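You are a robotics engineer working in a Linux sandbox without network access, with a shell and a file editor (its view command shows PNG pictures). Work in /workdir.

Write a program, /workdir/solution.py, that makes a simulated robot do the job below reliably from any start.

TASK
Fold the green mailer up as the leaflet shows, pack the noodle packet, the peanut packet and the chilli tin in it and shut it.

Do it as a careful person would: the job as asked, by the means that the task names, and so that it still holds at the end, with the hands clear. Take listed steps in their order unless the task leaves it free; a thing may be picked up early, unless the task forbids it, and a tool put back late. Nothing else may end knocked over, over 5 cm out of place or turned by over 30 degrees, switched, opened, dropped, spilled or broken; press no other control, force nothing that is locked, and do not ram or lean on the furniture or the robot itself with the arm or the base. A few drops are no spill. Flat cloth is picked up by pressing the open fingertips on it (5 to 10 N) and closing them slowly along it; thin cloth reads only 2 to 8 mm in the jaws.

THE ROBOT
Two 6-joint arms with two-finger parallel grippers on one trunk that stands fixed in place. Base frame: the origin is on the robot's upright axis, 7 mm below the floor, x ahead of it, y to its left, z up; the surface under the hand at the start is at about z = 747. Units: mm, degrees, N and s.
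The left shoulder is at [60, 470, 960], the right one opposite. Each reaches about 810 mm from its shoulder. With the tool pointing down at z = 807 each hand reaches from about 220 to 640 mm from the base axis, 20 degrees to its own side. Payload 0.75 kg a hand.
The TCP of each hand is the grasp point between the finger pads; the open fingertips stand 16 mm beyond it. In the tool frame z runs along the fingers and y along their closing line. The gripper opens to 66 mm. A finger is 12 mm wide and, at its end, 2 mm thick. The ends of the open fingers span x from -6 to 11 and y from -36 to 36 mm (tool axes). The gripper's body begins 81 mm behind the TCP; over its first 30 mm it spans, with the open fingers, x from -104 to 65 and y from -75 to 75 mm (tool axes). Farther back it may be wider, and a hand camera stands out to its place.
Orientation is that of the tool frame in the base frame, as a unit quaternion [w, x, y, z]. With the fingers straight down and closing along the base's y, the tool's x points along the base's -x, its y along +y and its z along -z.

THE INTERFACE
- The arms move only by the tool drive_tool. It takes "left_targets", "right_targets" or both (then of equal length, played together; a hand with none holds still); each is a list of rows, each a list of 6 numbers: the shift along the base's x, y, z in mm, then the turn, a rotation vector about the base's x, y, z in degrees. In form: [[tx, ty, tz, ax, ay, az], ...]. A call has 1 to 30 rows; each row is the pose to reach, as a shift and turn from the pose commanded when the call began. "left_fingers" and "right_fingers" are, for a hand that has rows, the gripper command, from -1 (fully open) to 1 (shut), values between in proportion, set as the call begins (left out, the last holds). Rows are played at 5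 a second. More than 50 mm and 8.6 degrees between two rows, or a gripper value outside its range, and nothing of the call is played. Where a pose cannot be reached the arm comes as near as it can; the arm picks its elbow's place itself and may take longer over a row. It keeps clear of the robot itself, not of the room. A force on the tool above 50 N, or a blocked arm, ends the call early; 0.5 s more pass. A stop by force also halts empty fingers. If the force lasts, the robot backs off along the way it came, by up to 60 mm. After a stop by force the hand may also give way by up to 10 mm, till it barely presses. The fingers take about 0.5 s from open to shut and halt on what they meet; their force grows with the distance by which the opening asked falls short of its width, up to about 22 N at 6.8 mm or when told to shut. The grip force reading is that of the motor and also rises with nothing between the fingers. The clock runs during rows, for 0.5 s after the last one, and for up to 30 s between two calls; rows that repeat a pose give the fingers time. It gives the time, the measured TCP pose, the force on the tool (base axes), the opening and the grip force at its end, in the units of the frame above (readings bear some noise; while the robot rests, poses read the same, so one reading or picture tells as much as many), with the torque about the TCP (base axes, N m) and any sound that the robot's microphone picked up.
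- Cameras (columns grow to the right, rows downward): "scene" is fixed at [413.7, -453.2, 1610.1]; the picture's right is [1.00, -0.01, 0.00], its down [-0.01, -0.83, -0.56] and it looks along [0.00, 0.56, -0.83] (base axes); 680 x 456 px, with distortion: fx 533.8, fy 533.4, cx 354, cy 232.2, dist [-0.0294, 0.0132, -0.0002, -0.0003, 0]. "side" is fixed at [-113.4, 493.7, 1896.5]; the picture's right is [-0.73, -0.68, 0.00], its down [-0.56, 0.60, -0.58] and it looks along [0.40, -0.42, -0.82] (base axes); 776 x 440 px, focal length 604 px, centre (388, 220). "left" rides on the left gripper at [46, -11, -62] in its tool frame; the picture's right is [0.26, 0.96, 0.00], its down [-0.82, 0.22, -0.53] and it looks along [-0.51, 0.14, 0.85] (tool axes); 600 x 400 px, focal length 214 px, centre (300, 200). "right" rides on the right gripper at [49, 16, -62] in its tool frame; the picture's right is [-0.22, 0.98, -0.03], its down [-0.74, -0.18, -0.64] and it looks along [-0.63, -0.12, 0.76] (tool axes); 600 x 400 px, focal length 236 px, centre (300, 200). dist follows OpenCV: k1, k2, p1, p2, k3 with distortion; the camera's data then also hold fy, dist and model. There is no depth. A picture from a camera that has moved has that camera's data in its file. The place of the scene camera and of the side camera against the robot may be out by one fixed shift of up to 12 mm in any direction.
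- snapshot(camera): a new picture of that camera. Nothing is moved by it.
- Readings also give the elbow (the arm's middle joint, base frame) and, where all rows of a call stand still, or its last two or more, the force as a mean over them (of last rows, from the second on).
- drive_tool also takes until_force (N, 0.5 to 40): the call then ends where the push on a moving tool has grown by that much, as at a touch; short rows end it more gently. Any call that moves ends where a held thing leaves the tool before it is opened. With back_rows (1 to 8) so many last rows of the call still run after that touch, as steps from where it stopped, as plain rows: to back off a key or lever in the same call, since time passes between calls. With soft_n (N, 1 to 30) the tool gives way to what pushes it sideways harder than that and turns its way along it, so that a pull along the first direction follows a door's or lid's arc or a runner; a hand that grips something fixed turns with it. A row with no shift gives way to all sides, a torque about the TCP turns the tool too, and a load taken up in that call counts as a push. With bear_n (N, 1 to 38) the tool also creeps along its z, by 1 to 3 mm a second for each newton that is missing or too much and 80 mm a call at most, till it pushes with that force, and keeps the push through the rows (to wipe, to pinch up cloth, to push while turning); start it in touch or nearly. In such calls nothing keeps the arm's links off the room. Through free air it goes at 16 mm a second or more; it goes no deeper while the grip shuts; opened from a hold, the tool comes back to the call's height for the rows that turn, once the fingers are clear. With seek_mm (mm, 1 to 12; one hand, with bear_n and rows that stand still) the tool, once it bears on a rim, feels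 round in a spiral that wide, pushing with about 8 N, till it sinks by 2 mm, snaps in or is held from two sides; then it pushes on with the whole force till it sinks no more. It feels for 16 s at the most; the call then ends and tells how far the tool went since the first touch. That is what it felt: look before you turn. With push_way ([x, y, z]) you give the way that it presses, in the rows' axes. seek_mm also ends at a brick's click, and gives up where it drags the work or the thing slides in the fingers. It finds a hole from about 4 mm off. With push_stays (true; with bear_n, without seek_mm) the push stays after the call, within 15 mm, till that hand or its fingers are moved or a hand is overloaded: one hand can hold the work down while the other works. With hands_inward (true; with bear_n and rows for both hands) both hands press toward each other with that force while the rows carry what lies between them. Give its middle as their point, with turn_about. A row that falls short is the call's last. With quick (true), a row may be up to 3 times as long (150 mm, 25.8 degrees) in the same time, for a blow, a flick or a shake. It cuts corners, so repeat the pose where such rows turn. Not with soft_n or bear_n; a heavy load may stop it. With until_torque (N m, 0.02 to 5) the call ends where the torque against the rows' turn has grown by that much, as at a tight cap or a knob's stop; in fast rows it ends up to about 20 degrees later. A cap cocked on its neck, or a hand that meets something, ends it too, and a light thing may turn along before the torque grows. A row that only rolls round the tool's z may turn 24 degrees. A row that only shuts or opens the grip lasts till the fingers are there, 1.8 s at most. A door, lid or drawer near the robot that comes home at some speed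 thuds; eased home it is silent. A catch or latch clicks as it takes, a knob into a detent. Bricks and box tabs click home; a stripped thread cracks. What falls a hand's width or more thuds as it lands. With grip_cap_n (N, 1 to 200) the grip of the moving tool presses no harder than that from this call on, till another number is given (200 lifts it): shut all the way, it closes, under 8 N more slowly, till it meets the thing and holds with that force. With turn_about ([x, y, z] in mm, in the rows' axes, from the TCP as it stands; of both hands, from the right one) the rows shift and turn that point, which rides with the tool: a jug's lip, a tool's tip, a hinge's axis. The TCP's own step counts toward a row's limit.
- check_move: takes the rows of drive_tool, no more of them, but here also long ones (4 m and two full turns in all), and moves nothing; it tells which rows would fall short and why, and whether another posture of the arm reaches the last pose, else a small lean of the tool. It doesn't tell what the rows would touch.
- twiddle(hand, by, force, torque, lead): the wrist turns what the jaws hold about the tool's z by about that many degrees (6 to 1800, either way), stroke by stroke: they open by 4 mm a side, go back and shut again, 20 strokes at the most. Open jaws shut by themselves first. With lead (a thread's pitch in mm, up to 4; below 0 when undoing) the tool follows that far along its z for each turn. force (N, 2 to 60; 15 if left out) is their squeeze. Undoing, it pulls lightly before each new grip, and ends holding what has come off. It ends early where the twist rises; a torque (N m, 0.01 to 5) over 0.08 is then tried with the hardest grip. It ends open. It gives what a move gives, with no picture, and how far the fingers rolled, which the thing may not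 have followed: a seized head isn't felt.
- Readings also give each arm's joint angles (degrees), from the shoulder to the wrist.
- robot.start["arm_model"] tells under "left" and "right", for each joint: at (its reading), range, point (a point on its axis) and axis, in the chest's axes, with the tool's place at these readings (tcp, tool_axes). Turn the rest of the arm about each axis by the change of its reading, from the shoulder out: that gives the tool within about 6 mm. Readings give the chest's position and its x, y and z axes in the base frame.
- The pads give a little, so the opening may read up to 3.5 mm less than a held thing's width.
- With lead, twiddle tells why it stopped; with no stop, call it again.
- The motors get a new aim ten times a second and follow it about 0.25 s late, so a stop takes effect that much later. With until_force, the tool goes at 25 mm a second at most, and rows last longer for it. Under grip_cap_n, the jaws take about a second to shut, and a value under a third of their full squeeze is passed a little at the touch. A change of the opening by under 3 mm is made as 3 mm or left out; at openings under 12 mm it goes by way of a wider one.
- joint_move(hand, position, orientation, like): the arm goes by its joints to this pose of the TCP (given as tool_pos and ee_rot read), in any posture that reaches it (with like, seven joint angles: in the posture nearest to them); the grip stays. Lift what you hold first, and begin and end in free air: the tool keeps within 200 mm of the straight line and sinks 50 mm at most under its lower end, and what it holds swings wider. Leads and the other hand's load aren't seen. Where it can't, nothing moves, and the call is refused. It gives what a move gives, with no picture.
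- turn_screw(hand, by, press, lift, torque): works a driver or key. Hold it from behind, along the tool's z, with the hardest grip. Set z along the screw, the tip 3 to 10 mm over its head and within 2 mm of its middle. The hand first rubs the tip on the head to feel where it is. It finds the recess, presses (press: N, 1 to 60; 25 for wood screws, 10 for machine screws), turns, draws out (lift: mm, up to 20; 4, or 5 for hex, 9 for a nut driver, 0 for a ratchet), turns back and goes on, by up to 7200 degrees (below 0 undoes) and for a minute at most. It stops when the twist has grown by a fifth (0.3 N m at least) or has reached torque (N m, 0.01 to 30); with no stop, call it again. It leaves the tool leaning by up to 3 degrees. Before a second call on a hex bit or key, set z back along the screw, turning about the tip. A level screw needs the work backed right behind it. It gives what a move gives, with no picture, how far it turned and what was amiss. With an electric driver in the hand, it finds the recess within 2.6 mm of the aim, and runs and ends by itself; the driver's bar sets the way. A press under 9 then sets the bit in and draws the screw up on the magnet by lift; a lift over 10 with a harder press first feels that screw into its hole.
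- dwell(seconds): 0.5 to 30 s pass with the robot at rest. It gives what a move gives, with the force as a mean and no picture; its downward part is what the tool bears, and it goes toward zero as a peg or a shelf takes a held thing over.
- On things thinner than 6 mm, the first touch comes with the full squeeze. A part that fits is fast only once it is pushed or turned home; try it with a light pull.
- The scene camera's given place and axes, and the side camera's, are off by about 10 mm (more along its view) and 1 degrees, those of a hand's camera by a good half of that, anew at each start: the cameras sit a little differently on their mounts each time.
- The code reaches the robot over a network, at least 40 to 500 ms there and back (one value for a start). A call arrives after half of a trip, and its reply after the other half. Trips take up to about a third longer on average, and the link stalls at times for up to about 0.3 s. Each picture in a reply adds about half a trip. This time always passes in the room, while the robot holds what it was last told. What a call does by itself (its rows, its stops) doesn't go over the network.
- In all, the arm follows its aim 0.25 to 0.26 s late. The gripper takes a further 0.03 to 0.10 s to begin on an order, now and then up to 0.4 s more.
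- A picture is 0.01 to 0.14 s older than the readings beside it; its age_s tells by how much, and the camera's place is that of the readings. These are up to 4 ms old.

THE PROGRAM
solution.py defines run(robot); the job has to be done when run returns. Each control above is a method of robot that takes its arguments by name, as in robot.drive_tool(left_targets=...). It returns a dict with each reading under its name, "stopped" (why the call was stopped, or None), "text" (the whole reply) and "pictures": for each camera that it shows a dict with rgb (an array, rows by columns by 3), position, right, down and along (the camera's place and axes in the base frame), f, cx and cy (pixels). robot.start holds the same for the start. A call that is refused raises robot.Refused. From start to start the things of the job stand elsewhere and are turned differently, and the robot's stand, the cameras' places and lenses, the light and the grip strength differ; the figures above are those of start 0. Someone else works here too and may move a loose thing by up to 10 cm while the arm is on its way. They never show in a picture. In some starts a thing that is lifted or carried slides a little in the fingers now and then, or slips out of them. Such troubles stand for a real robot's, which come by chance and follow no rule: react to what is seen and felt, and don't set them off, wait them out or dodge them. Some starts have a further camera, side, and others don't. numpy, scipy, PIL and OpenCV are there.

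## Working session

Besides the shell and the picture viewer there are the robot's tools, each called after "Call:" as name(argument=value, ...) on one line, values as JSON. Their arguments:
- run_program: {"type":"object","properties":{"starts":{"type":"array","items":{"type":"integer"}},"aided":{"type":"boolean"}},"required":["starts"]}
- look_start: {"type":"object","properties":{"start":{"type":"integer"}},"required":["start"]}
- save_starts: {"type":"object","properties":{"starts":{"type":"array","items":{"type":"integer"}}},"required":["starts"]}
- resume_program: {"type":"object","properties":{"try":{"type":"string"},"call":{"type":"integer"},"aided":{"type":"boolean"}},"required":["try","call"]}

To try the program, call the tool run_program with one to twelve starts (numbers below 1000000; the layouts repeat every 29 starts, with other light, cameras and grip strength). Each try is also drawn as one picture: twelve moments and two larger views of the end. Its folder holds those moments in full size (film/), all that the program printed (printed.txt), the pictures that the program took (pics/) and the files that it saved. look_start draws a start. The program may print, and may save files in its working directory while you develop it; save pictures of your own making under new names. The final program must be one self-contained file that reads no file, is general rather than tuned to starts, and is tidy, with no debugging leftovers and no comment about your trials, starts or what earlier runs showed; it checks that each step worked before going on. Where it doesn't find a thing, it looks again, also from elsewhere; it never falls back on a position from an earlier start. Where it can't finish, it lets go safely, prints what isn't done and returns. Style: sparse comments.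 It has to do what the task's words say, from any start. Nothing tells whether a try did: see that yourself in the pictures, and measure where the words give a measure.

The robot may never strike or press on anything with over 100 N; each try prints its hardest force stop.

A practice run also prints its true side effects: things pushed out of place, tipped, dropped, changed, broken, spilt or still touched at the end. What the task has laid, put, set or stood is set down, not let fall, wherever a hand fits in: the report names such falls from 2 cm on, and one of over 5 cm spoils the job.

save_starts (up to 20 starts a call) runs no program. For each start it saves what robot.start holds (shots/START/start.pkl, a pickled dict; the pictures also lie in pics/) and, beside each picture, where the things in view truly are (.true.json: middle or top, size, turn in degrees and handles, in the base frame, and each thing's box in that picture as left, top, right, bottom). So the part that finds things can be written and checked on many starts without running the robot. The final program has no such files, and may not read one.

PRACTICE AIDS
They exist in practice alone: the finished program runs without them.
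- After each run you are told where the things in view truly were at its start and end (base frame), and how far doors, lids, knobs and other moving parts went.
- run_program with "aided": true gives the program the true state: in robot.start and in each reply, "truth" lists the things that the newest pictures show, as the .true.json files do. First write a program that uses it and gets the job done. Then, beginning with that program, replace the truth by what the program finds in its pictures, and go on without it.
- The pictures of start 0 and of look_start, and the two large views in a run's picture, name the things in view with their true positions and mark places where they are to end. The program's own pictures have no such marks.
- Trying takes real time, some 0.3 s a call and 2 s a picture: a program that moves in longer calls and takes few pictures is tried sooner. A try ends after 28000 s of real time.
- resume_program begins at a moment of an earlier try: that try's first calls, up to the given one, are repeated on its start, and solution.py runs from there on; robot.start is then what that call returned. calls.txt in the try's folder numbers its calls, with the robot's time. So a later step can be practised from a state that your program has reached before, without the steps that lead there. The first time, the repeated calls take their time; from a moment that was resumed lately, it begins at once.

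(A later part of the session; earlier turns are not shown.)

Call:
run_program(starts=[124,121,120,108,119,129,132,134,138,139,144,95], aided=true)

```text
start 124: the program ran to its end; ended at 1752 s after 970 calls; force stops 0; side effects: none; picture: runs/167_start124/film.png
truly, at the start (base frame, mm): green mailer middle [435.0, -279.0, 747.0], turned -98.0 degrees; noodle packet middle [402.0, 5.0, 764.0], turned -175.0 degrees; green mailer inside top [439.0, -279.0, 749.0], turned -98.0 degrees; peanut packet middle [404.0, 108.0, 763.0], turned -27.0 degrees; chilli tin middle [361.0, 186.0, 763.0], turned -172.0 degrees; green mailer front wall middle [348.0, -266.0, 747.0], turned to 0.0 degrees (shut 90.0, open 0.0); small goods board middle [375.0, 113.0, 750.0], turned 5.0 degrees; green mailer left front ear middle [366.0, -152.0, 747.0], turned to -0.0 degrees (shut 90.0, open 0.0); green mailer left outer wall middle [453.0, -155.0, 747.0], turned to -0.0 degrees (shut 90.0, open 0.0); green mailer right front ear middle [333.0, -380.0, 747.0], turned to -0.0 degrees (shut 90.0, open 0.0); green mailer left inner wall middle [463.0, -86.0, 747.0], turned to 0.0 degrees (shut 90.0, open 0.0); green mailer left wall top middle [458.0, -120.0, 747.0], turned to 0.0 degrees (shut 90.0, open 0.0); green mailer right outer wall middle [417.0, -402.0, 747.0], turned to -0.0 degrees (shut 90.0, open 0.0); green mailer back wall middle [522.0, -291.0, 747.0], turned to -0.0 degrees (shut 90.0, open 0.0); green mailer left back ear middle [537.0, -177.0, 747.0], turned to 0.0 degrees (shut 90.0, open 0.0); green mailer right wall top middle [412.0, -437.0, 747.0], turned to 0.0 degrees (shut 90.0, open 0.0)
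truly, at the end (base frame, mm): green mailer middle [388.0, -153.0, 747.0], turned -92.0 degrees; noodle packet middle [397.0, -163.0, 777.0], turned 88.0 degrees; green mailer inside top [392.0, -153.0, 749.0], turned -92.0 degrees; peanut packet middle [397.0, -127.0, 758.0], turned -1.0 degrees; chilli tin middle [392.0, -195.0, 758.0], turned -172.0 degrees; green mailer right wall top middle [385.0, -243.0, 810.0], turned to 90.0 degrees (shut 90.0, open 0.0); green mailer right outer wall middle [385.0, -246.0, 779.0], turned to 89.6 degrees (shut 90.0, open 0.0); green mailer right front ear middle [354.0, -242.0, 778.0], turned to 89.5 degrees (shut 90.0, open 0.0); green mailer right lid wing middle [384.0, -233.0, 792.0], turned to 95.1 degrees (shut 90.0, open 0.0); green mailer right inner wall middle [386.0, -239.0, 779.0], turned to 89.3 degrees (shut 90.0, open 0.0); green mailer right back ear middle [416.0, -244.0, 777.0], turned to 89.5 degrees (shut 90.0, open 0.0); green mailer lid middle [389.0, -153.0, 815.0], turned to 84.1 degrees (shut 90.0, open 0.0); green mailer tuck flap middle [335.0, -151.0, 792.0], turned to 95.0 degrees (shut 90.0, open 0.0); green mailer front wall middle [331.0, -151.0, 779.0], turned to 89.3 degrees (shut 90.0, open 0.0); green mailer back wall middle [444.0, -155.0, 779.0], turned to 90.9 degrees (shut 90.0, open 0.0); small goods board middle [375.0, 124.0, 750.0], turned 8.0 degrees
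truly, parts that move: green mailer front wall turns from 90 (shut) to 0 (open) degrees: 0 at the start, 0 to 142.5 on the way, 89.3 at the end; green mailer left front ear turns from 90 (shut) to 0 (open) degrees: -0 at the start, -20 to 172 on the way, 89.7 at the end; green mailer left outer wall turns from 90 (shut) to 0 (open) degrees: -0 at the start, -0.1 to 90.7 on the way, 89.6 at the end; green mailer right front ear turns from 90 (shut) to 0 (open) degrees: -0 at the start, -9 to 172 on the way, 89.5 at the end; green mailer left inner wall turns from 90 (shut) to 0 (open) degrees: 0 at the start, 0 to 114.1 on the way, 97.3 at the end; green mailer left wall top turns from 90 (shut) to 0 (open) degrees: 0 at the start, 0 to 94.7 on the way, 82 at the end; green mailer right outer wall turns from 90 (shut) to 0 (open) degrees: -0 at the start, -0.7 to 90.5 on the way, 89.6 at the end; green mailer back wall turns from 90 (shut) to 0 (open) degrees: -0 at the start, -0.2 to 91.2 on the way, 90.9 at the end
no side camera
folding the right wing: the right hand was held off its way
folding the front: the fingers lost their hold
marks 0:0 1:46 2:417 3:490 4:680 5:730 6:798 7:873 8:934 9:966 sim 1752 real 2586

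start 121: the program ran to its end; ended at 1024 s after 616 calls; force stops 1, the hardest at 56 N; side effects: none; picture: runs/167_start121/film.png
truly, at the start (base frame, mm): green mailer middle [383.0, -274.0, 749.0], turned -59.0 degrees; noodle packet middle [352.0, 73.0, 764.0], turned -56.0 degrees; green mailer inside top [386.0, -271.0, 750.0], turned -59.0 degrees; peanut packet middle [461.0, 92.0, 763.0], turned -143.0 degrees; chilli tin middle [570.0, 63.0, 764.0], turned -34.0 degrees; green mailer front wall middle [308.0, -318.0, 749.0], turned to 0.0 degrees (shut 90.0, open 0.0); green mailer right front ear middle [367.0, -417.0, 749.0], turned to -0.0 degrees (shut 90.0, open 0.0); green mailer right outer wall middle [447.0, -381.0, 749.0], turned to -0.0 degrees (shut 90.0, open 0.0); green mailer right wall top middle [464.0, -411.0, 749.0], turned to 0.0 degrees (shut 90.0, open 0.0); green mailer back wall middle [459.0, -229.0, 749.0], turned to -0.0 degrees (shut 90.0, open 0.0); green mailer right back ear middle [516.0, -328.0, 749.0], turned to 0.0 degrees (shut 90.0, open 0.0); green mailer right inner wall middle [482.0, -441.0, 749.0], turned to 0.0 degrees (shut 90.0, open 0.0); green mailer left inner wall middle [284.0, -106.0, 749.0], turned to 0.0 degrees (shut 90.0, open 0.0); green mailer left front ear middle [250.0, -219.0, 749.0], turned to -0.0 degrees (shut 90.0, open 0.0); green mailer left outer wall middle [319.0, -166.0, 749.0], turned to -0.0 degrees (shut 90.0, open 0.0); small goods board middle [470.0, 64.0, 751.0], turned -107.0 degrees
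truly, at the end (base frame, mm): green mailer middle [362.0, -106.0, 749.0], turned -98.0 degrees; noodle packet middle [365.0, -114.0, 776.0], turned -99.0 degrees; green mailer inside top [366.0, -106.0, 750.0], turned -98.0 degrees; peanut packet middle [370.0, -80.0, 758.0], turned 169.0 degrees; chilli tin middle [358.0, -143.0, 759.0], turned -34.0 degrees; green mailer right wall top middle [349.0, -195.0, 812.0], turned to 86.3 degrees (shut 90.0, open 0.0); green mailer right outer wall middle [348.0, -198.0, 780.0], turned to 89.6 degrees (shut 90.0, open 0.0); green mailer right inner wall middle [349.0, -191.0, 781.0], turned to 93.0 degrees (shut 90.0, open 0.0); green mailer right lid wing middle [351.0, -185.0, 786.0], turned to 95.2 degrees (shut 90.0, open 0.0); green mailer lid middle [362.0, -106.0, 809.0], turned to 91.4 degrees (shut 90.0, open 0.0); napkin middle [610.0, 279.0, 763.0], its own corners [[647.0, 317.0, 766.0], [691.0, 186.0, 756.0], [549.0, 229.0, 748.0], [528.0, 376.0, 748.0]], 25% lying open; green mailer back wall middle [417.0, -114.0, 780.0], turned to 91.0 degrees (shut 90.0, open 0.0); green mailer tuck flap middle [309.0, -98.0, 779.0], turned to 88.2 degrees (shut 90.0, open 0.0); green mailer front wall middle [306.0, -97.0, 780.0], turned to 89.4 degrees (shut 90.0, open 0.0)
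truly, parts that move: green mailer front wall turns from 90 (shut) to 0 (open) degrees: 0 at the start, 0 to 154.7 on the way, 89.4 at the end; green mailer right front ear turns from 90 (shut) to 0 (open) degrees: -0 at the start, -52.6 to 172 on the way, 89.5 at the end; green mailer right outer wall turns from 90 (shut) to 0 (open) degrees: -0 at the start, -0.5 to 90.5 on the way, 89.6 at the end; green mailer right wall top turns from 90 (shut) to 0 (open) degrees: 0 at the start, 0 to 99.5 on the way, 86.3 at the end; green mailer back wall turns from 90 (shut) to 0 (open) degrees: -0 at the start, -0.1 to 91.2 on the way, 91 at the end; green mailer right back ear turns from 90 (shut) to 0 (open) degrees: 0 at the start, -30 to 172 on the way, 89.5 at the end; green mailer right inner wall turns from 90 (shut) to 0 (open) degrees: 0 at the start, 0 to 112.2 on the way, 93 at the end; green mailer left inner wall turns from 90 (shut) to 0 (open) degrees: 0 at the start, 0 to 114.4 on the way, 92.4 at the end
folding the back: stopped in row 2 (left hand): the force on the tool passed its limit at 56 N (the readings are from after the stop); the commanded p
marks 0:0 1:44 2:125 3:165 4:312 5:365 6:438 7:518 8:582 9:610 sim 1024 real 1649

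start 120: the program ran to its end; ended at 1305 s after 697 calls; force stops 0; side effects: none; picture: runs/167_start120/film.png
truly, at the start (base frame, mm): green mailer middle [248.0, -260.0, 744.0], turned -66.0 degrees; noodle packet middle [352.0, 52.0, 760.0], turned 90.0 degrees; green mailer inside top [251.0, -259.0, 746.0], turned -66.0 degrees; peanut packet middle [431.0, 76.0, 760.0], turned -28.0 degrees; chilli tin middle [519.0, 34.0, 760.0], turned 165.0 degrees; green mailer back wall middle [328.0, -225.0, 744.0], turned to -0.0 degrees (shut 90.0, open 0.0); green mailer right back ear middle [374.0, -330.0, 744.0], turned to 0.0 degrees (shut 90.0, open 0.0); green mailer right outer wall middle [299.0, -375.0, 744.0], turned to -0.0 degrees (shut 90.0, open 0.0); small goods board middle [437.0, 61.0, 747.0], turned -97.0 degrees; green mailer lid middle [407.0, -189.0, 744.0], turned to -0.0 degrees (shut 90.0, open 0.0); green mailer right lid wing middle [450.0, -285.0, 744.0], turned to 0.0 degrees (shut 90.0, open 0.0); green mailer left lid wing middle [365.0, -93.0, 744.0], turned to 0.0 degrees (shut 90.0, open 0.0); green mailer right wall top middle [313.0, -406.0, 744.0], turned to 0.0 degrees (shut 90.0, open 0.0); green mailer left back ear middle [280.0, -120.0, 744.0], turned to 0.0 degrees (shut 90.0, open 0.0); green mailer left inner wall middle [169.0, -83.0, 744.0], turned to 0.0 degrees (shut 90.0, open 0.0); green mailer front wall middle [168.0, -296.0, 744.0], turned to 0.0 degrees (shut 90.0, open 0.0)
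truly, at the end (base frame, mm): green mailer middle [384.0, -113.0, 744.0], turned -93.0 degrees; noodle packet middle [389.0, -121.0, 773.0], turned 88.0 degrees; green mailer inside top [388.0, -114.0, 746.0], turned -93.0 degrees; peanut packet middle [393.0, -86.0, 755.0], turned -2.0 degrees; chilli tin middle [387.0, -152.0, 755.0], turned -171.0 degrees; green mailer right wall top middle [379.0, -203.0, 808.0], turned to 82.5 degrees (shut 90.0, open 0.0); green mailer right outer wall middle [379.0, -207.0, 776.0], turned to 89.7 degrees (shut 90.0, open 0.0); green mailer right inner wall middle [379.0, -200.0, 777.0], turned to 97.6 degrees (shut 90.0, open 0.0); green mailer right lid wing middle [381.0, -193.0, 782.0], turned to 95.4 degrees (shut 90.0, open 0.0); napkin middle [519.0, 251.0, 759.0], its own corners [[554.0, 290.0, 762.0], [602.0, 160.0, 752.0], [458.0, 199.0, 744.0], [434.0, 346.0, 744.0]], 25% lying open; mailer leaflet middle [679.0, -339.0, 876.0], turned -102.0 degrees; green mailer lid middle [384.0, -113.0, 805.0], turned to 91.2 degrees (shut 90.0, open 0.0); green mailer front wall middle [327.0, -111.0, 776.0], turned to 89.2 degrees (shut 90.0, open 0.0); green mailer tuck flap middle [330.0, -111.0, 775.0], turned to 88.4 degrees (shut 90.0, open 0.0); green mailer back wall middle [439.0, -116.0, 776.0], turned to 91.2 degrees (shut 90.0, open 0.0)
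truly, parts that move: green mailer back wall turns from 90 (shut) to 0 (open) degrees: -0 at the start, -0.1 to 91.2 on the way, 91.2 at the end; green mailer right back ear turns from 90 (shut) to 0 (open) degrees: 0 at the start, -29.1 to 172 on the way, 89.5 at the end; green mailer right outer wall turns from 90 (shut) to 0 (open) degrees: -0 at the start, -0 to 90.5 on the way, 89.7 at the end; green mailer lid turns from 90 (shut) to 0 (open) degrees: -0 at the start, -3.1 to 91.2 on the way, 91.2 at the end; green mailer right lid wing turns from 90 (shut) to 0 (open) degrees: 0 at the start, -15.8 to 172 on the way, 95.4 at the end; green mailer left lid wing turns from 90 (shut) to 0 (open) degrees: 0 at the start, -0.1 to 172 on the way, 95.7 at the end; green mailer right wall top turns from 90 (shut) to 0 (open) degrees: 0 at the start, -0.1 to 99.3 on the way, 82.5 at the end; green mailer left back ear turns from 90 (shut) to 0 (open) degrees: 0 at the start, -29.1 to 172 on the way, 89.5 at the end
folding the front: the right hand was held off its way
marks 0:0 1:48 2:144 3:214 4:395 5:443 6:517 7:592 8:664 9:691 sim 1305 real 1993

start 108: the program ran to its end; ended at 1003 s after 589 calls; force stops 0; side effects: none; picture: runs/167_start108/film.png
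truly, at the start (base frame, mm): green mailer middle [397.0, -257.0, 732.0], turned -81.0 degrees; noodle packet middle [386.0, 111.0, 748.0], turned 131.0 degrees; green mailer inside top [401.0, -256.0, 733.0], turned -81.0 degrees; peanut packet middle [475.0, 126.0, 746.0], turned -68.0 degrees; chilli tin middle [561.0, 100.0, 747.0], turned 75.0 degrees; green mailer left front ear middle [294.0, -156.0, 732.0], turned to -0.0 degrees (shut 90.0, open 0.0); green mailer left outer wall middle [378.0, -133.0, 732.0], turned to -0.0 degrees (shut 90.0, open 0.0); green mailer left wall top middle [373.0, -99.0, 732.0], turned to 0.0 degrees (shut 90.0, open 0.0); green mailer front wall middle [310.0, -270.0, 732.0], turned to 0.0 degrees (shut 90.0, open 0.0); green mailer left inner wall middle [368.0, -65.0, 732.0], turned to 0.0 degrees (shut 90.0, open 0.0); green mailer left back ear middle [465.0, -130.0, 732.0], turned to 0.0 degrees (shut 90.0, open 0.0); green mailer back wall middle [484.0, -243.0, 732.0], turned to -0.0 degrees (shut 90.0, open 0.0); small goods board middle [478.0, 117.0, 734.0], turned -92.0 degrees; green mailer right front ear middle [328.0, -383.0, 732.0], turned to -0.0 degrees (shut 90.0, open 0.0); green mailer right outer wall middle [416.0, -380.0, 732.0], turned to -0.0 degrees (shut 90.0, open 0.0); green mailer left lid wing middle [554.0, -126.0, 732.0], turned to 0.0 degrees (shut 90.0, open 0.0)
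truly, at the end (base frame, mm): green mailer middle [366.0, -70.0, 732.0], turned -100.0 degrees; noodle packet middle [376.0, -75.0, 761.0], turned 81.0 degrees; green mailer inside top [370.0, -71.0, 733.0], turned -100.0 degrees; peanut packet middle [381.0, -43.0, 741.0], turned -9.0 degrees; chilli tin middle [370.0, -109.0, 742.0], turned 62.0 degrees; green mailer right wall top middle [351.0, -159.0, 795.0], turned to 86.9 degrees (shut 90.0, open 0.0); green mailer right outer wall middle [351.0, -163.0, 764.0], turned to 89.6 degrees (shut 90.0, open 0.0); green mailer right back ear middle [382.0, -164.0, 762.0], turned to 89.5 degrees (shut 90.0, open 0.0); green mailer right lid wing middle [350.0, -149.0, 780.0], turned to 94.8 degrees (shut 90.0, open 0.0); green mailer right inner wall middle [352.0, -155.0, 764.0], turned to 92.4 degrees (shut 90.0, open 0.0); green mailer right front ear middle [320.0, -154.0, 762.0], turned to 89.5 degrees (shut 90.0, open 0.0); green mailer lid middle [367.0, -71.0, 803.0], turned to 80.9 degrees (shut 90.0, open 0.0); napkin middle [647.0, 285.0, 746.0], its own corners [[681.0, 326.0, 749.0], [736.0, 199.0, 739.0], [590.0, 230.0, 731.0], [557.0, 375.0, 731.0]], 25% lying open; green mailer back wall middle [422.0, -80.0, 763.0], turned to 90.9 degrees (shut 90.0, open 0.0); small goods board middle [478.0, 117.0, 734.0], turned -92.0 degrees; green mailer tuck flap middle [314.0, -61.0, 782.0], turned to 97.4 degrees (shut 90.0, open 0.0)
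truly, parts that move: green mailer left front ear turns from 90 (shut) to 0 (open) degrees: -0 at the start, -33 to 172 on the way, 89.5 at the end; green mailer left outer wall turns from 90 (shut) to 0 (open) degrees: -0 at the start, -0.1 to 92.1 on the way, 89.6 at the end; green mailer left wall top turns from 90 (shut) to 0 (open) degrees: 0 at the start, 0 to 90.5 on the way, 81.8 at the end; green mailer front wall turns from 90 (shut) to 0 (open) degrees: 0 at the start, 0 to 144.6 on the way, 89.4 at the end; green mailer left inner wall turns from 90 (shut) to 0 (open) degrees: 0 at the start, 0 to 118.2 on the way, 97.5 at the end; green mailer left back ear turns from 90 (shut) to 0 (open) degrees: 0 at the start, -9.3 to 172 on the way, 89.5 at the end; green mailer back wall turns from 90 (shut) to 0 (open) degrees: -0 at the start, -0.1 to 91.2 on the way, 90.9 at the end; green mailer right front ear turns from 90 (shut) to 0 (open) degrees: -0 at the start, -13 to 172 on the way, 89.5 at the end
no side camera
marks 0:0 1:46 2:146 3:189 4:313 5:357 6:411 7:488 8:554 9:580 sim 1003 real 1586

start 119: the program ran to its end; ended at 882 s after 544 calls; force stops 0; side effects: none; picture: runs/167_start119/film.png
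truly, at the start (base frame, mm): green mailer middle [305.0, -159.0, 749.0], turned -121.0 degrees; noodle packet middle [272.0, 205.0, 765.0], turned -88.0 degrees; green mailer inside top [309.0, -161.0, 750.0], turned -121.0 degrees; peanut packet middle [359.0, 205.0, 764.0], turned 47.0 degrees; chilli tin middle [469.0, 165.0, 764.0], turned 54.0 degrees; green mailer front wall middle [230.0, -114.0, 749.0], turned to 0.0 degrees (shut 90.0, open 0.0); green mailer left front ear middle [291.0, -16.0, 749.0], turned to -0.0 degrees (shut 90.0, open 0.0); green mailer left outer wall middle [370.0, -52.0, 749.0], turned to -0.0 degrees (shut 90.0, open 0.0); green mailer left wall top middle [388.0, -22.0, 749.0], turned to 0.0 degrees (shut 90.0, open 0.0); green mailer left inner wall middle [406.0, 7.0, 749.0], turned to 0.0 degrees (shut 90.0, open 0.0); green mailer back wall middle [381.0, -205.0, 749.0], turned to -0.0 degrees (shut 90.0, open 0.0); green mailer left back ear middle [439.0, -105.0, 749.0], turned to 0.0 degrees (shut 90.0, open 0.0); green mailer right front ear middle [172.0, -213.0, 749.0], turned to -0.0 degrees (shut 90.0, open 0.0); small goods board middle [361.0, 191.0, 752.0], turned -99.0 degrees; green mailer right outer wall middle [241.0, -266.0, 749.0], turned to -0.0 degrees (shut 90.0, open 0.0); green mailer right wall top middle [223.0, -296.0, 749.0], turned to 0.0 degrees (shut 90.0, open 0.0)
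truly, at the end (base frame, mm): green mailer middle [362.0, -69.0, 749.0], turned -103.0 degrees; noodle packet middle [367.0, -74.0, 775.0], turned -102.0 degrees; peanut packet middle [378.0, -43.0, 758.0], turned -14.0 degrees; napkin middle [477.0, 407.0, 763.0], its own corners [[508.0, 450.0, 766.0], [571.0, 327.0, 756.0], [424.0, 348.0, 748.0], [382.0, 491.0, 748.0]], 25% lying open; green mailer right wall top middle [341.0, -156.0, 812.0], turned to 83.7 degrees (shut 90.0, open 0.0); small goods board middle [361.0, 191.0, 752.0], turned -99.0 degrees; green mailer right outer wall middle [340.0, -160.0, 781.0], turned to 89.6 degrees (shut 90.0, open 0.0); green mailer right inner wall middle [342.0, -153.0, 782.0], turned to 96.4 degrees (shut 90.0, open 0.0); green mailer right lid wing middle [344.0, -147.0, 786.0], turned to 94.8 degrees (shut 90.0, open 0.0); green mailer lid middle [363.0, -69.0, 810.0], turned to 91.3 degrees (shut 90.0, open 0.0); green mailer back wall middle [417.0, -82.0, 781.0], turned to 91.1 degrees (shut 90.0, open 0.0); green mailer tuck flap middle [310.0, -56.0, 779.0], turned to 88.3 degrees (shut 90.0, open 0.0); green mailer front wall middle [307.0, -55.0, 780.0], turned to 89.3 degrees (shut 90.0, open 0.0)
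truly, parts that move: green mailer front wall turns from 90 (shut) to 0 (open) degrees: 0 at the start, 0 to 148.2 on the way, 89.3 at the end; green mailer left front ear turns from 90 (shut) to 0 (open) degrees: -0 at the start, -33.1 to 172 on the way, 89.5 at the end; green mailer left outer wall turns from 90 (shut) to 0 (open) degrees: -0 at the start, -0.1 to 90.5 on the way, 89.6 at the end; green mailer left wall top turns from 90 (shut) to 0 (open) degrees: 0 at the start, 0 to 99.2 on the way, 87 at the end; green mailer left inner wall turns from 90 (shut) to 0 (open) degrees: 0 at the start, 0 to 114.7 on the way, 92.3 at the end; green mailer back wall turns from 90 (shut) to 0 (open) degrees: -0 at the start, -0.1 to 91.2 on the way, 91.1 at the end; green mailer left back ear turns from 90 (shut) to 0 (open) degrees: 0 at the start, -11.6 to 172 on the way, 89.5 at the end; green mailer right front ear turns from 90 (shut) to 0 (open) degrees: -0 at the start, -23.3 to 172 on the way, 89.5 at the end
marks 0:0 1:49 2:145 3:175 4:266 5:309 6:376 7:453 8:512 9:540 sim 882 real 1370

start 129: the program ran to its end; ended at 917 s after 533 calls; force stops 0; side effects: none; picture: runs/167_start129/film.png
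truly, at the start (base frame, mm): green mailer middle [422.0, -213.0, 745.0], turned -123.0 degrees; noodle packet middle [393.0, 122.0, 761.0], turned 150.0 degrees; green mailer inside top [425.0, -215.0, 747.0], turned -123.0 degrees; peanut packet middle [482.0, 99.0, 761.0], turned 68.0 degrees; chilli tin middle [546.0, 89.0, 760.0], turned 112.0 degrees; green mailer right outer wall middle [354.0, -318.0, 745.0], turned to -0.0 degrees (shut 90.0, open 0.0); green mailer front wall middle [348.0, -165.0, 745.0], turned to 0.0 degrees (shut 90.0, open 0.0); green mailer back wall middle [496.0, -261.0, 745.0], turned to -0.0 degrees (shut 90.0, open 0.0); green mailer right front ear middle [286.0, -262.0, 745.0], turned to -0.0 degrees (shut 90.0, open 0.0); green mailer right wall top middle [335.0, -347.0, 745.0], turned to 0.0 degrees (shut 90.0, open 0.0); green mailer right back ear middle [432.0, -356.0, 745.0], turned to 0.0 degrees (shut 90.0, open 0.0); green mailer right inner wall middle [316.0, -376.0, 745.0], turned to 0.0 degrees (shut 90.0, open 0.0); green mailer left outer wall middle [490.0, -108.0, 745.0], turned to -0.0 degrees (shut 90.0, open 0.0); green mailer lid middle [568.0, -308.0, 745.0], turned to -0.0 degrees (shut 90.0, open 0.0); green mailer left front ear middle [411.0, -69.0, 745.0], turned to -0.0 degrees (shut 90.0, open 0.0); green mailer right lid wing middle [511.0, -396.0, 745.0], turned to 0.0 degrees (shut 90.0, open 0.0)
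truly, at the end (base frame, mm): green mailer middle [370.0, -63.0, 745.0], turned -98.0 degrees; noodle packet middle [377.0, -72.0, 773.0], turned -100.0 degrees; green mailer inside top [374.0, -63.0, 747.0], turned -98.0 degrees; peanut packet middle [385.0, -34.0, 756.0], turned 173.0 degrees; chilli tin middle [369.0, -102.0, 755.0], turned 125.0 degrees; green mailer right wall top middle [357.0, -152.0, 809.0], turned to 88.3 degrees (shut 90.0, open 0.0); green mailer right outer wall middle [357.0, -155.0, 777.0], turned to 89.6 degrees (shut 90.0, open 0.0); green mailer right back ear middle [388.0, -156.0, 775.0], turned to 89.5 degrees (shut 90.0, open 0.0); green mailer right inner wall middle [358.0, -148.0, 778.0], turned to 91.0 degrees (shut 90.0, open 0.0); green mailer right lid wing middle [360.0, -142.0, 783.0], turned to 95.0 degrees (shut 90.0, open 0.0); green mailer right front ear middle [326.0, -147.0, 776.0], turned to 89.5 degrees (shut 90.0, open 0.0); napkin middle [642.0, 290.0, 760.0], its own corners [[677.0, 330.0, 763.0], [727.0, 201.0, 753.0], [582.0, 237.0, 745.0], [555.0, 384.0, 745.0]], 25% lying open; green mailer lid middle [371.0, -63.0, 806.0], turned to 91.4 degrees (shut 90.0, open 0.0); small goods board middle [474.0, 116.0, 748.0], turned -97.0 degrees; green mailer back wall middle [425.0, -71.0, 777.0], turned to 91.0 degrees (shut 90.0, open 0.0); green mailer tuck flap middle [317.0, -55.0, 776.0], turned to 88.2 degrees (shut 90.0, open 0.0)
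truly, parts that move: green mailer right outer wall turns from 90 (shut) to 0 (open) degrees: -0 at the start, -0.6 to 90.4 on the way, 89.6 at the end; green mailer front wall turns from 90 (shut) to 0 (open) degrees: 0 at the start, 0 to 150.5 on the way, 89.3 at the end; green mailer back wall turns from 90 (shut) to 0 (open) degrees: -0 at the start, -0.1 to 91.2 on the way, 91 at the end; green mailer right front ear turns from 90 (shut) to 0 (open) degrees: -0 at the start, -34.3 to 172 on the way, 89.5 at the end; green mailer right wall top turns from 90 (shut) to 0 (open) degrees: 0 at the start, 0 to 99.4 on the way, 88.3 at the end; green mailer right back ear turns from 90 (shut) to 0 (open) degrees: 0 at the start, -21 to 172 on the way, 89.5 at the end; green mailer right inner wall turns from 90 (shut) to 0 (open) degrees: 0 at the start, 0 to 106.8 on the way, 91 at the end; green mailer left outer wall turns from 90 (shut) to 0 (open) degrees: -0 at the start, -0.1 to 90.8 on the way, 89.6 at the end
no side camera
folding the front: the right hand was held off its way
marks 0:0 1:47 2:132 3:178 4:275 5:321 6:376 7:449 8:503 9:528 sim 917 real 1430

start 132: the program ran to its end; ended at 949 s after 573 calls; force stops 0; side effects: none; picture: runs/167_start132/film.png
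truly, at the start (base frame, mm): green mailer middle [333.0, -230.0, 742.0], turned -73.0 degrees; noodle packet middle [334.0, 107.0, 757.0], turned 95.0 degrees; green mailer inside top [337.0, -229.0, 743.0], turned -73.0 degrees; peanut packet middle [406.0, 78.0, 757.0], turned 6.0 degrees; chilli tin middle [491.0, 107.0, 757.0], turned 69.0 degrees; small goods board middle [415.0, 99.0, 745.0], turned -99.0 degrees; green mailer right back ear middle [449.0, -315.0, 742.0], turned to 0.0 degrees (shut 90.0, open 0.0); green mailer right lid wing middle [531.0, -280.0, 742.0], turned to 0.0 degrees (shut 90.0, open 0.0); green mailer right outer wall middle [369.0, -350.0, 742.0], turned to -0.0 degrees (shut 90.0, open 0.0); green mailer right wall top middle [380.0, -383.0, 742.0], turned to 0.0 degrees (shut 90.0, open 0.0); green mailer left inner wall middle [276.0, -45.0, 742.0], turned to 0.0 degrees (shut 90.0, open 0.0); green mailer right inner wall middle [390.0, -416.0, 742.0], turned to 0.0 degrees (shut 90.0, open 0.0); green mailer back wall middle [417.0, -205.0, 742.0], turned to -0.0 degrees (shut 90.0, open 0.0); green mailer left wall top middle [286.0, -77.0, 742.0], turned to 0.0 degrees (shut 90.0, open 0.0); green mailer left back ear middle [382.0, -95.0, 742.0], turned to 0.0 degrees (shut 90.0, open 0.0); green mailer lid middle [500.0, -179.0, 742.0], turned to -0.0 degrees (shut 90.0, open 0.0)
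truly, at the end (base frame, mm): green mailer middle [382.0, -80.0, 742.0], turned -97.0 degrees; noodle packet middle [386.0, -89.0, 769.0], turned 83.0 degrees; green mailer inside top [386.0, -81.0, 743.0], turned -97.0 degrees; peanut packet middle [391.0, -54.0, 752.0], turned -6.0 degrees; chilli tin middle [381.0, -120.0, 752.0], turned 85.0 degrees; green mailer right wall top middle [370.0, -170.0, 805.0], turned to 88.4 degrees (shut 90.0, open 0.0); green mailer right outer wall middle [370.0, -173.0, 774.0], turned to 89.6 degrees (shut 90.0, open 0.0); green mailer right back ear middle [401.0, -174.0, 772.0], turned to 89.5 degrees (shut 90.0, open 0.0); green mailer right inner wall middle [371.0, -166.0, 774.0], turned to 90.9 degrees (shut 90.0, open 0.0); green mailer right front ear middle [339.0, -166.0, 772.0], turned to 89.5 degrees (shut 90.0, open 0.0); green mailer right lid wing middle [373.0, -160.0, 779.0], turned to 94.8 degrees (shut 90.0, open 0.0); napkin middle [588.0, 261.0, 756.0], its own corners [[625.0, 299.0, 759.0], [670.0, 168.0, 749.0], [527.0, 211.0, 741.0], [506.0, 358.0, 741.0]], 25% lying open; green mailer lid middle [382.0, -80.0, 803.0], turned to 91.3 degrees (shut 90.0, open 0.0); green mailer back wall middle [437.0, -87.0, 774.0], turned to 91.1 degrees (shut 90.0, open 0.0); small goods board middle [416.0, 99.0, 745.0], turned -99.0 degrees; green mailer tuck flap middle [328.0, -74.0, 772.0], turned to 88.3 degrees (shut 90.0, open 0.0)
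truly, parts that move: green mailer right back ear turns from 90 (shut) to 0 (open) degrees: 0 at the start, -21.7 to 172 on the way, 89.5 at the end; green mailer right lid wing turns from 90 (shut) to 0 (open) degrees: 0 at the start, -8.4 to 172 on the way, 94.8 at the end; green mailer right outer wall turns from 90 (shut) to 0 (open) degrees: -0 at the start, -0.4 to 90.5 on the way, 89.6 at the end; green mailer right wall top turns from 90 (shut) to 0 (open) degrees: 0 at the start, -0.1 to 99.3 on the way, 88.4 at the end; green mailer left inner wall turns from 90 (shut) to 0 (open) degrees: 0 at the start, 0 to 111.7 on the way, 90.6 at the end; green mailer right inner wall turns from 90 (shut) to 0 (open) degrees: 0 at the start, -0.1 to 107.9 on the way, 90.9 at the end; green mailer back wall turns from 90 (shut) to 0 (open) degrees: -0 at the start, -0.2 to 91.2 on the way, 91.1 at the end; green mailer left wall top turns from 90 (shut) to 0 (open) degrees: 0 at the start, 0 to 92.8 on the way, 88.7 at the end
no side camera
packing the noodle packet: the fingers lost their hold
marks 0:0 1:46 2:121 3:164 4:287 5:344 6:400 7:483 8:542 9:568 sim 949 real 1536

start 134: the program ran to its end; ended at 1045 s after 647 calls; force stops 0; side effects: none; picture: runs/167_start134/film.png
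truly, at the start (base frame, mm): green mailer middle [239.0, -179.0, 737.0], turned -102.0 degrees; noodle packet middle [289.0, 149.0, 753.0], turned 81.0 degrees; green mailer inside top [243.0, -180.0, 739.0], turned -102.0 degrees; peanut packet middle [394.0, 153.0, 752.0], turned -53.0 degrees; chilli tin middle [460.0, 112.0, 753.0], turned 160.0 degrees; green mailer back wall middle [325.0, -197.0, 737.0], turned to -0.0 degrees (shut 90.0, open 0.0); green mailer lid middle [410.0, -214.0, 737.0], turned to -0.0 degrees (shut 90.0, open 0.0); green mailer left lid wing middle [431.0, -111.0, 737.0], turned to 0.0 degrees (shut 90.0, open 0.0); green mailer left back ear middle [347.0, -84.0, 737.0], turned to 0.0 degrees (shut 90.0, open 0.0); green mailer right lid wing middle [389.0, -317.0, 737.0], turned to 0.0 degrees (shut 90.0, open 0.0); green mailer tuck flap middle [491.0, -231.0, 737.0], turned to -0.0 degrees (shut 90.0, open 0.0); green mailer right back ear middle [300.0, -309.0, 737.0], turned to 0.0 degrees (shut 90.0, open 0.0); green mailer left outer wall middle [264.0, -56.0, 737.0], turned to -0.0 degrees (shut 90.0, open 0.0); green mailer right outer wall middle [213.0, -301.0, 737.0], turned to -0.0 degrees (shut 90.0, open 0.0); green mailer left wall top middle [271.0, -22.0, 737.0], turned to 0.0 degrees (shut 90.0, open 0.0); small goods board middle [385.0, 134.0, 740.0], turned -99.0 degrees
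truly, at the end (base frame, mm): green mailer middle [364.0, -60.0, 737.0], turned -100.0 degrees; noodle packet middle [370.0, -64.0, 765.0], turned 81.0 degrees; green mailer inside top [368.0, -60.0, 739.0], turned -100.0 degrees; peanut packet middle [374.0, -35.0, 747.0], turned -11.0 degrees; chilli tin middle [359.0, -99.0, 748.0], turned 161.0 degrees; napkin middle [495.0, 338.0, 752.0], its own corners [[530.0, 377.0, 755.0], [580.0, 249.0, 745.0], [435.0, 285.0, 737.0], [408.0, 431.0, 737.0]], 25% lying open; green mailer right wall top middle [348.0, -149.0, 801.0], turned to 90.3 degrees (shut 90.0, open 0.0); green mailer right outer wall middle [348.0, -152.0, 769.0], turned to 89.6 degrees (shut 90.0, open 0.0); green mailer right inner wall middle [349.0, -145.0, 769.0], turned to 89.1 degrees (shut 90.0, open 0.0); green mailer right lid wing middle [351.0, -139.0, 775.0], turned to 95.2 degrees (shut 90.0, open 0.0); mailer leaflet middle [649.0, -258.0, 869.0], turned -105.0 degrees; small goods board middle [384.0, 134.0, 740.0], turned -99.0 degrees; green mailer lid middle [364.0, -60.0, 798.0], turned to 91.2 degrees (shut 90.0, open 0.0); green mailer back wall middle [419.0, -70.0, 769.0], turned to 91.2 degrees (shut 90.0, open 0.0); green mailer tuck flap middle [311.0, -50.0, 768.0], turned to 88.4 degrees (shut 90.0, open 0.0); green mailer front wall middle [308.0, -50.0, 769.0], turned to 89.2 degrees (shut 90.0, open 0.0)
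truly, parts that move: green mailer back wall turns from 90 (shut) to 0 (open) degrees: -0 at the start, -0.1 to 91.2 on the way, 91.2 at the end; green mailer lid turns from 90 (shut) to 0 (open) degrees: -0 at the start, -5.1 to 91.3 on the way, 91.2 at the end; green mailer left lid wing turns from 90 (shut) to 0 (open) degrees: 0 at the start, 0 to 172 on the way, 94.8 at the end; green mailer left back ear turns from 90 (shut) to 0 (open) degrees: 0 at the start, -22.4 to 172 on the way, 91.8 at the end; green mailer right lid wing turns from 90 (shut) to 0 (open) degrees: 0 at the start, -11.5 to 172 on the way, 95.2 at the end; green mailer tuck flap turns from 90 (shut) to 0 (open) degrees: -0 at the start, -0.1 to 117.2 on the way, 88.4 at the end; green mailer right back ear turns from 90 (shut) to 0 (open) degrees: 0 at the start, -22.4 to 172 on the way, 89.5 at the end; green mailer left outer wall turns from 90 (shut) to 0 (open) degrees: -0 at the start, -0.1 to 91 on the way, 89.6 at the end
marks 0:0 1:43 2:138 3:179 4:348 5:402 6:470 7:548 8:614 9:642 sim 1044 real 1727

start 138: the program ran to its end; ended at 1045 s after 620 calls; force stops 0; side effects: none; picture: runs/167_start138/film.png
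truly, at the start (base frame, mm): green mailer middle [317.0, -180.0, 732.0], turned -137.0 degrees; noodle packet middle [458.0, 101.0, 747.0], turned 49.0 degrees; green mailer inside top [319.0, -183.0, 733.0], turned -137.0 degrees; peanut packet middle [384.0, 147.0, 747.0], turned -102.0 degrees; chilli tin middle [305.0, 135.0, 747.0], turned 147.0 degrees; green mailer back wall middle [376.0, -244.0, 732.0], turned to -0.0 degrees (shut 90.0, open 0.0); small goods board middle [387.0, 126.0, 734.0], turned 83.0 degrees; green mailer left back ear middle [460.0, -165.0, 732.0], turned to 0.0 degrees (shut 90.0, open 0.0); green mailer left front ear middle [342.0, -38.0, 732.0], turned to -0.0 degrees (shut 90.0, open 0.0); green mailer lid middle [435.0, -308.0, 732.0], turned to -0.0 degrees (shut 90.0, open 0.0); green mailer left outer wall middle [408.0, -95.0, 732.0], turned to -0.0 degrees (shut 90.0, open 0.0); green mailer right back ear middle [291.0, -321.0, 732.0], turned to 0.0 degrees (shut 90.0, open 0.0); green mailer front wall middle [257.0, -115.0, 732.0], turned to 0.0 degrees (shut 90.0, open 0.0); green mailer left lid wing middle [512.0, -237.0, 732.0], turned to 0.0 degrees (shut 90.0, open 0.0); green mailer right outer wall middle [225.0, -264.0, 732.0], turned to -0.0 degrees (shut 90.0, open 0.0); green mailer left wall top middle [434.0, -71.0, 732.0], turned to 0.0 degrees (shut 90.0, open 0.0)
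truly, at the end (base frame, mm): green mailer middle [373.0, -68.0, 732.0], turned -98.0 degrees; noodle packet middle [379.0, -77.0, 760.0], turned 81.0 degrees; green mailer inside top [377.0, -69.0, 733.0], turned -98.0 degrees; peanut packet middle [380.0, -41.0, 742.0], turned 172.0 degrees; chilli tin middle [373.0, -109.0, 742.0], turned 88.0 degrees; green mailer right wall top middle [361.0, -158.0, 795.0], turned to 82.0 degrees (shut 90.0, open 0.0); napkin middle [542.0, 278.0, 746.0], its own corners [[579.0, 316.0, 749.0], [622.0, 185.0, 739.0], [480.0, 229.0, 731.0], [460.0, 376.0, 731.0]], 25% lying open; green mailer right outer wall middle [360.0, -161.0, 763.0], turned to 89.6 degrees (shut 90.0, open 0.0); green mailer right inner wall middle [361.0, -154.0, 765.0], turned to 97.3 degrees (shut 90.0, open 0.0); green mailer right lid wing middle [363.0, -148.0, 769.0], turned to 94.9 degrees (shut 90.0, open 0.0); small goods board middle [388.0, 126.0, 734.0], turned 83.0 degrees; green mailer lid middle [373.0, -68.0, 792.0], turned to 91.3 degrees (shut 90.0, open 0.0); mailer leaflet middle [700.0, -250.0, 863.0], turned -98.0 degrees; green mailer back wall middle [428.0, -76.0, 763.0], turned to 91.1 degrees (shut 90.0, open 0.0); green mailer tuck flap middle [319.0, -61.0, 762.0], turned to 88.3 degrees (shut 90.0, open 0.0); green mailer front wall middle [316.0, -61.0, 763.0], turned to 89.3 degrees (shut 90.0, open 0.0)
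truly, parts that move: green mailer back wall turns from 90 (shut) to 0 (open) degrees: -0 at the start, -0.1 to 91.2 on the way, 91.1 at the end; green mailer left back ear turns from 90 (shut) to 0 (open) degrees: 0 at the start, -27.4 to 172 on the way, 89.5 at the end; green mailer left front ear turns from 90 (shut) to 0 (open) degrees: -0 at the start, -52.6 to 172 on the way, 89.5 at the end; green mailer lid turns from 90 (shut) to 0 (open) degrees: -0 at the start, -4.5 to 91.3 on the way, 91.3 at the end; green mailer left outer wall turns from 90 (shut) to 0 (open) degrees: -0 at the start, -0.1 to 90.9 on the way, 89.6 at the end; green mailer right back ear turns from 90 (shut) to 0 (open) degrees: 0 at the start, -27.4 to 172 on the way, 89.5 at the end; green mailer front wall turns from 90 (shut) to 0 (open) degrees: 0 at the start, 0 to 154.9 on the way, 89.3 at the end; green mailer left lid wing turns from 90 (shut) to 0 (open) degrees: 0 at the start, 0 to 172 on the way, 94.9 at the end
no side camera
folding the front: the right hand was held off its way
packing the peanut packet: the fingers lost their hold
marks 0:0 1:50 2:128 3:201 4:338 5:387 6:444 7:529 8:592 9:616 sim 1045 real 1680

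start 139: the program ran to its end; ended at 459 s after 279 calls; force stops 0; side effects: none; picture: runs/167_start139/film.png
truly, at the start (base frame, mm): green mailer middle [381.0, -203.0, 736.0], turned -108.0 degrees; noodle packet middle [372.0, 103.0, 752.0], turned 166.0 degrees; green mailer inside top [385.0, -205.0, 737.0], turned -108.0 degrees; peanut packet middle [482.0, 85.0, 751.0], turned 81.0 degrees; chilli tin middle [584.0, 59.0, 750.0], turned -57.0 degrees; green mailer front wall middle [298.0, -177.0, 736.0], turned to 0.0 degrees (shut 90.0, open 0.0); green mailer right outer wall middle [343.0, -322.0, 736.0], turned to -0.0 degrees (shut 90.0, open 0.0); green mailer right front ear middle [264.0, -286.0, 736.0], turned to -0.0 degrees (shut 90.0, open 0.0); green mailer back wall middle [465.0, -230.0, 736.0], turned to -0.0 degrees (shut 90.0, open 0.0); green mailer right wall top middle [332.0, -356.0, 736.0], turned to 0.0 degrees (shut 90.0, open 0.0); green mailer right back ear middle [429.0, -339.0, 736.0], turned to 0.0 degrees (shut 90.0, open 0.0); green mailer left outer wall middle [419.0, -84.0, 736.0], turned to -0.0 degrees (shut 90.0, open 0.0); green mailer left front ear middle [333.0, -67.0, 736.0], turned to -0.0 degrees (shut 90.0, open 0.0); green mailer right inner wall middle [322.0, -388.0, 736.0], turned to 0.0 degrees (shut 90.0, open 0.0); small goods board middle [474.0, 94.0, 738.0], turned -107.0 degrees; green mailer left back ear middle [499.0, -120.0, 736.0], turned to 0.0 degrees (shut 90.0, open 0.0)
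truly, at the end (base frame, mm): green mailer middle [451.0, -211.0, 736.0], turned -59.0 degrees; noodle packet middle [372.0, 103.0, 752.0], turned 166.0 degrees; green mailer inside top [455.0, -209.0, 737.0], turned -59.0 degrees; peanut packet middle [482.0, 85.0, 751.0], turned 81.0 degrees; chilli tin middle [584.0, 59.0, 750.0], turned -57.0 degrees; green mailer right front ear middle [435.0, -354.0, 736.0], turned to 0.1 degrees (shut 90.0, open 0.0); green mailer front wall middle [376.0, -256.0, 736.0], turned to 0.0 degrees (shut 90.0, open 0.0); green mailer right outer wall middle [515.0, -319.0, 736.0], turned to 0.0 degrees (shut 90.0, open 0.0); green mailer right wall top middle [533.0, -349.0, 736.0], turned to -0.0 degrees (shut 90.0, open 0.0); green mailer right inner wall middle [550.0, -378.0, 736.0], turned to 0.0 degrees (shut 90.0, open 0.0); green mailer right lid wing middle [582.0, -255.0, 849.0], turned to 17.0 degrees (shut 90.0, open 0.0); green mailer right back ear middle [568.0, -276.0, 764.0], turned to -0.9 degrees (shut 90.0, open 0.0); green mailer lid middle [535.0, -162.0, 846.0], turned to 0.5 degrees (shut 90.0, open 0.0); green mailer tuck flap middle [559.0, -148.0, 924.0], turned to 0.0 degrees (shut 90.0, open 0.0); green mailer left front ear middle [318.0, -157.0, 736.0], turned to 1.3 degrees (shut 90.0, open 0.0); green mailer back wall middle [509.0, -177.0, 765.0], turned to 69.7 degrees (shut 90.0, open 0.0)
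truly, parts that move: green mailer front wall turns from 90 (shut) to 0 (open) degrees: 0 at the start, 0 to 3.2 on the way, 0 at the end; green mailer right outer wall turns from 90 (shut) to 0 (open) degrees: -0 at the start, -0.1 to 0.1 on the way, 0 at the end; green mailer right front ear turns from 90 (shut) to 0 (open) degrees: -0 at the start, -0 to 0.1 on the way, 0.1 at the end; green mailer back wall turns from 90 (shut) to 0 (open) degrees: -0 at the start, -0.1 to 78.8 on the way, 69.7 at the end; green mailer right wall top turns from 90 (shut) to 0 (open) degrees: 0 at the start, 0 to 0 on the way, -0 at the end; green mailer right back ear turns from 90 (shut) to 0 (open) degrees: 0 at the start, -6.1 to 0 on the way, -0.9 at the end; green mailer left outer wall turns from 90 (shut) to 0 (open) degrees: -0 at the start, -0.1 to 1.4 on the way, -0 at the end; green mailer left front ear turns from 90 (shut) to 0 (open) degrees: -0 at the start, -0 to 1.4 on the way, 1.3 at the end
folding the front: the fingers lost their hold
folding the front: the fingers lost their hold
folding the front: the fingers lost their hold
folding the front: the fingers lost their hold
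folding the front: the fingers lost their hold
folding the front: the fingers lost their hold
folding the front: the fingers lost their hold
folding the front: the fingers lost their hold
folding the front: the fingers lost their hold
STUCK step 2: the front does not stay folded
marks 0:0 1:49 2:149 sim 459 real 657

start 144: the program ran to its end; ended at 1181 s after 670 calls; force stops 0; side effects: none; picture: runs/167_start144/film.png
truly, at the start (base frame, mm): green mailer middle [452.0, -203.0, 747.0], turned -127.0 degrees; noodle packet middle [480.0, 137.0, 762.0], turned -133.0 degrees; green mailer inside top [455.0, -205.0, 748.0], turned -127.0 degrees; peanut packet middle [571.0, 129.0, 761.0], turned -131.0 degrees; chilli tin middle [640.0, 174.0, 762.0], turned 149.0 degrees; green mailer right outer wall middle [377.0, -303.0, 747.0], turned to -0.0 degrees (shut 90.0, open 0.0); green mailer back wall middle [522.0, -255.0, 747.0], turned to -0.0 degrees (shut 90.0, open 0.0); green mailer right back ear middle [452.0, -347.0, 747.0], turned to 0.0 degrees (shut 90.0, open 0.0); green mailer right wall top middle [356.0, -331.0, 747.0], turned to 0.0 degrees (shut 90.0, open 0.0); green mailer front wall middle [381.0, -150.0, 747.0], turned to 0.0 degrees (shut 90.0, open 0.0); green mailer right front ear middle [313.0, -243.0, 747.0], turned to -0.0 degrees (shut 90.0, open 0.0); green mailer right inner wall middle [335.0, -358.0, 747.0], turned to 0.0 degrees (shut 90.0, open 0.0); green mailer lid middle [591.0, -307.0, 747.0], turned to -0.0 degrees (shut 90.0, open 0.0); green mailer right lid wing middle [529.0, -392.0, 747.0], turned to 0.0 degrees (shut 90.0, open 0.0); green mailer left outer wall middle [526.0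, -103.0, 747.0], turned to -0.0 degrees (shut 90.0, open 0.0); green mailer left back ear middle [590.0, -162.0, 747.0], turned to 0.0 degrees (shut 90.0, open 0.0)
truly, at the end (base frame, mm): green mailer middle [394.0, -100.0, 747.0], turned -103.0 degrees; noodle packet middle [399.0, -110.0, 775.0], turned -103.0 degrees; green mailer inside top [397.0, -101.0, 749.0], turned -103.0 degrees; peanut packet middle [410.0, -79.0, 757.0], turned 175.0 degrees; chilli tin middle [391.0, -145.0, 757.0], turned 134.0 degrees; green mailer right wall top middle [374.0, -188.0, 810.0], turned to 87.7 degrees (shut 90.0, open 0.0); green mailer right lid wing middle [373.0, -177.0, 798.0], turned to 95.3 degrees (shut 90.0, open 0.0); green mailer right outer wall middle [373.0, -191.0, 779.0], turned to 89.6 degrees (shut 90.0, open 0.0); green mailer right back ear middle [404.0, -195.0, 777.0], turned to 89.5 degrees (shut 90.0, open 0.0); green mailer right inner wall middle [375.0, -184.0, 779.0], turned to 91.6 degrees (shut 90.0, open 0.0); green mailer right front ear middle [343.0, -181.0, 778.0], turned to 89.5 degrees (shut 90.0, open 0.0); green mailer lid middle [395.0, -100.0, 821.0], turned to 77.2 degrees (shut 90.0, open 0.0); green mailer tuck flap middle [342.0, -88.0, 804.0], turned to 99.8 degrees (shut 90.0, open 0.0); green mailer back wall middle [448.0, -112.0, 779.0], turned to 91.1 degrees (shut 90.0, open 0.0); green mailer front wall middle [338.0, -88.0, 778.0], turned to 89.2 degrees (shut 90.0, open 0.0); small goods board middle [560.0, 150.0, 749.0], turned -78.0 degrees
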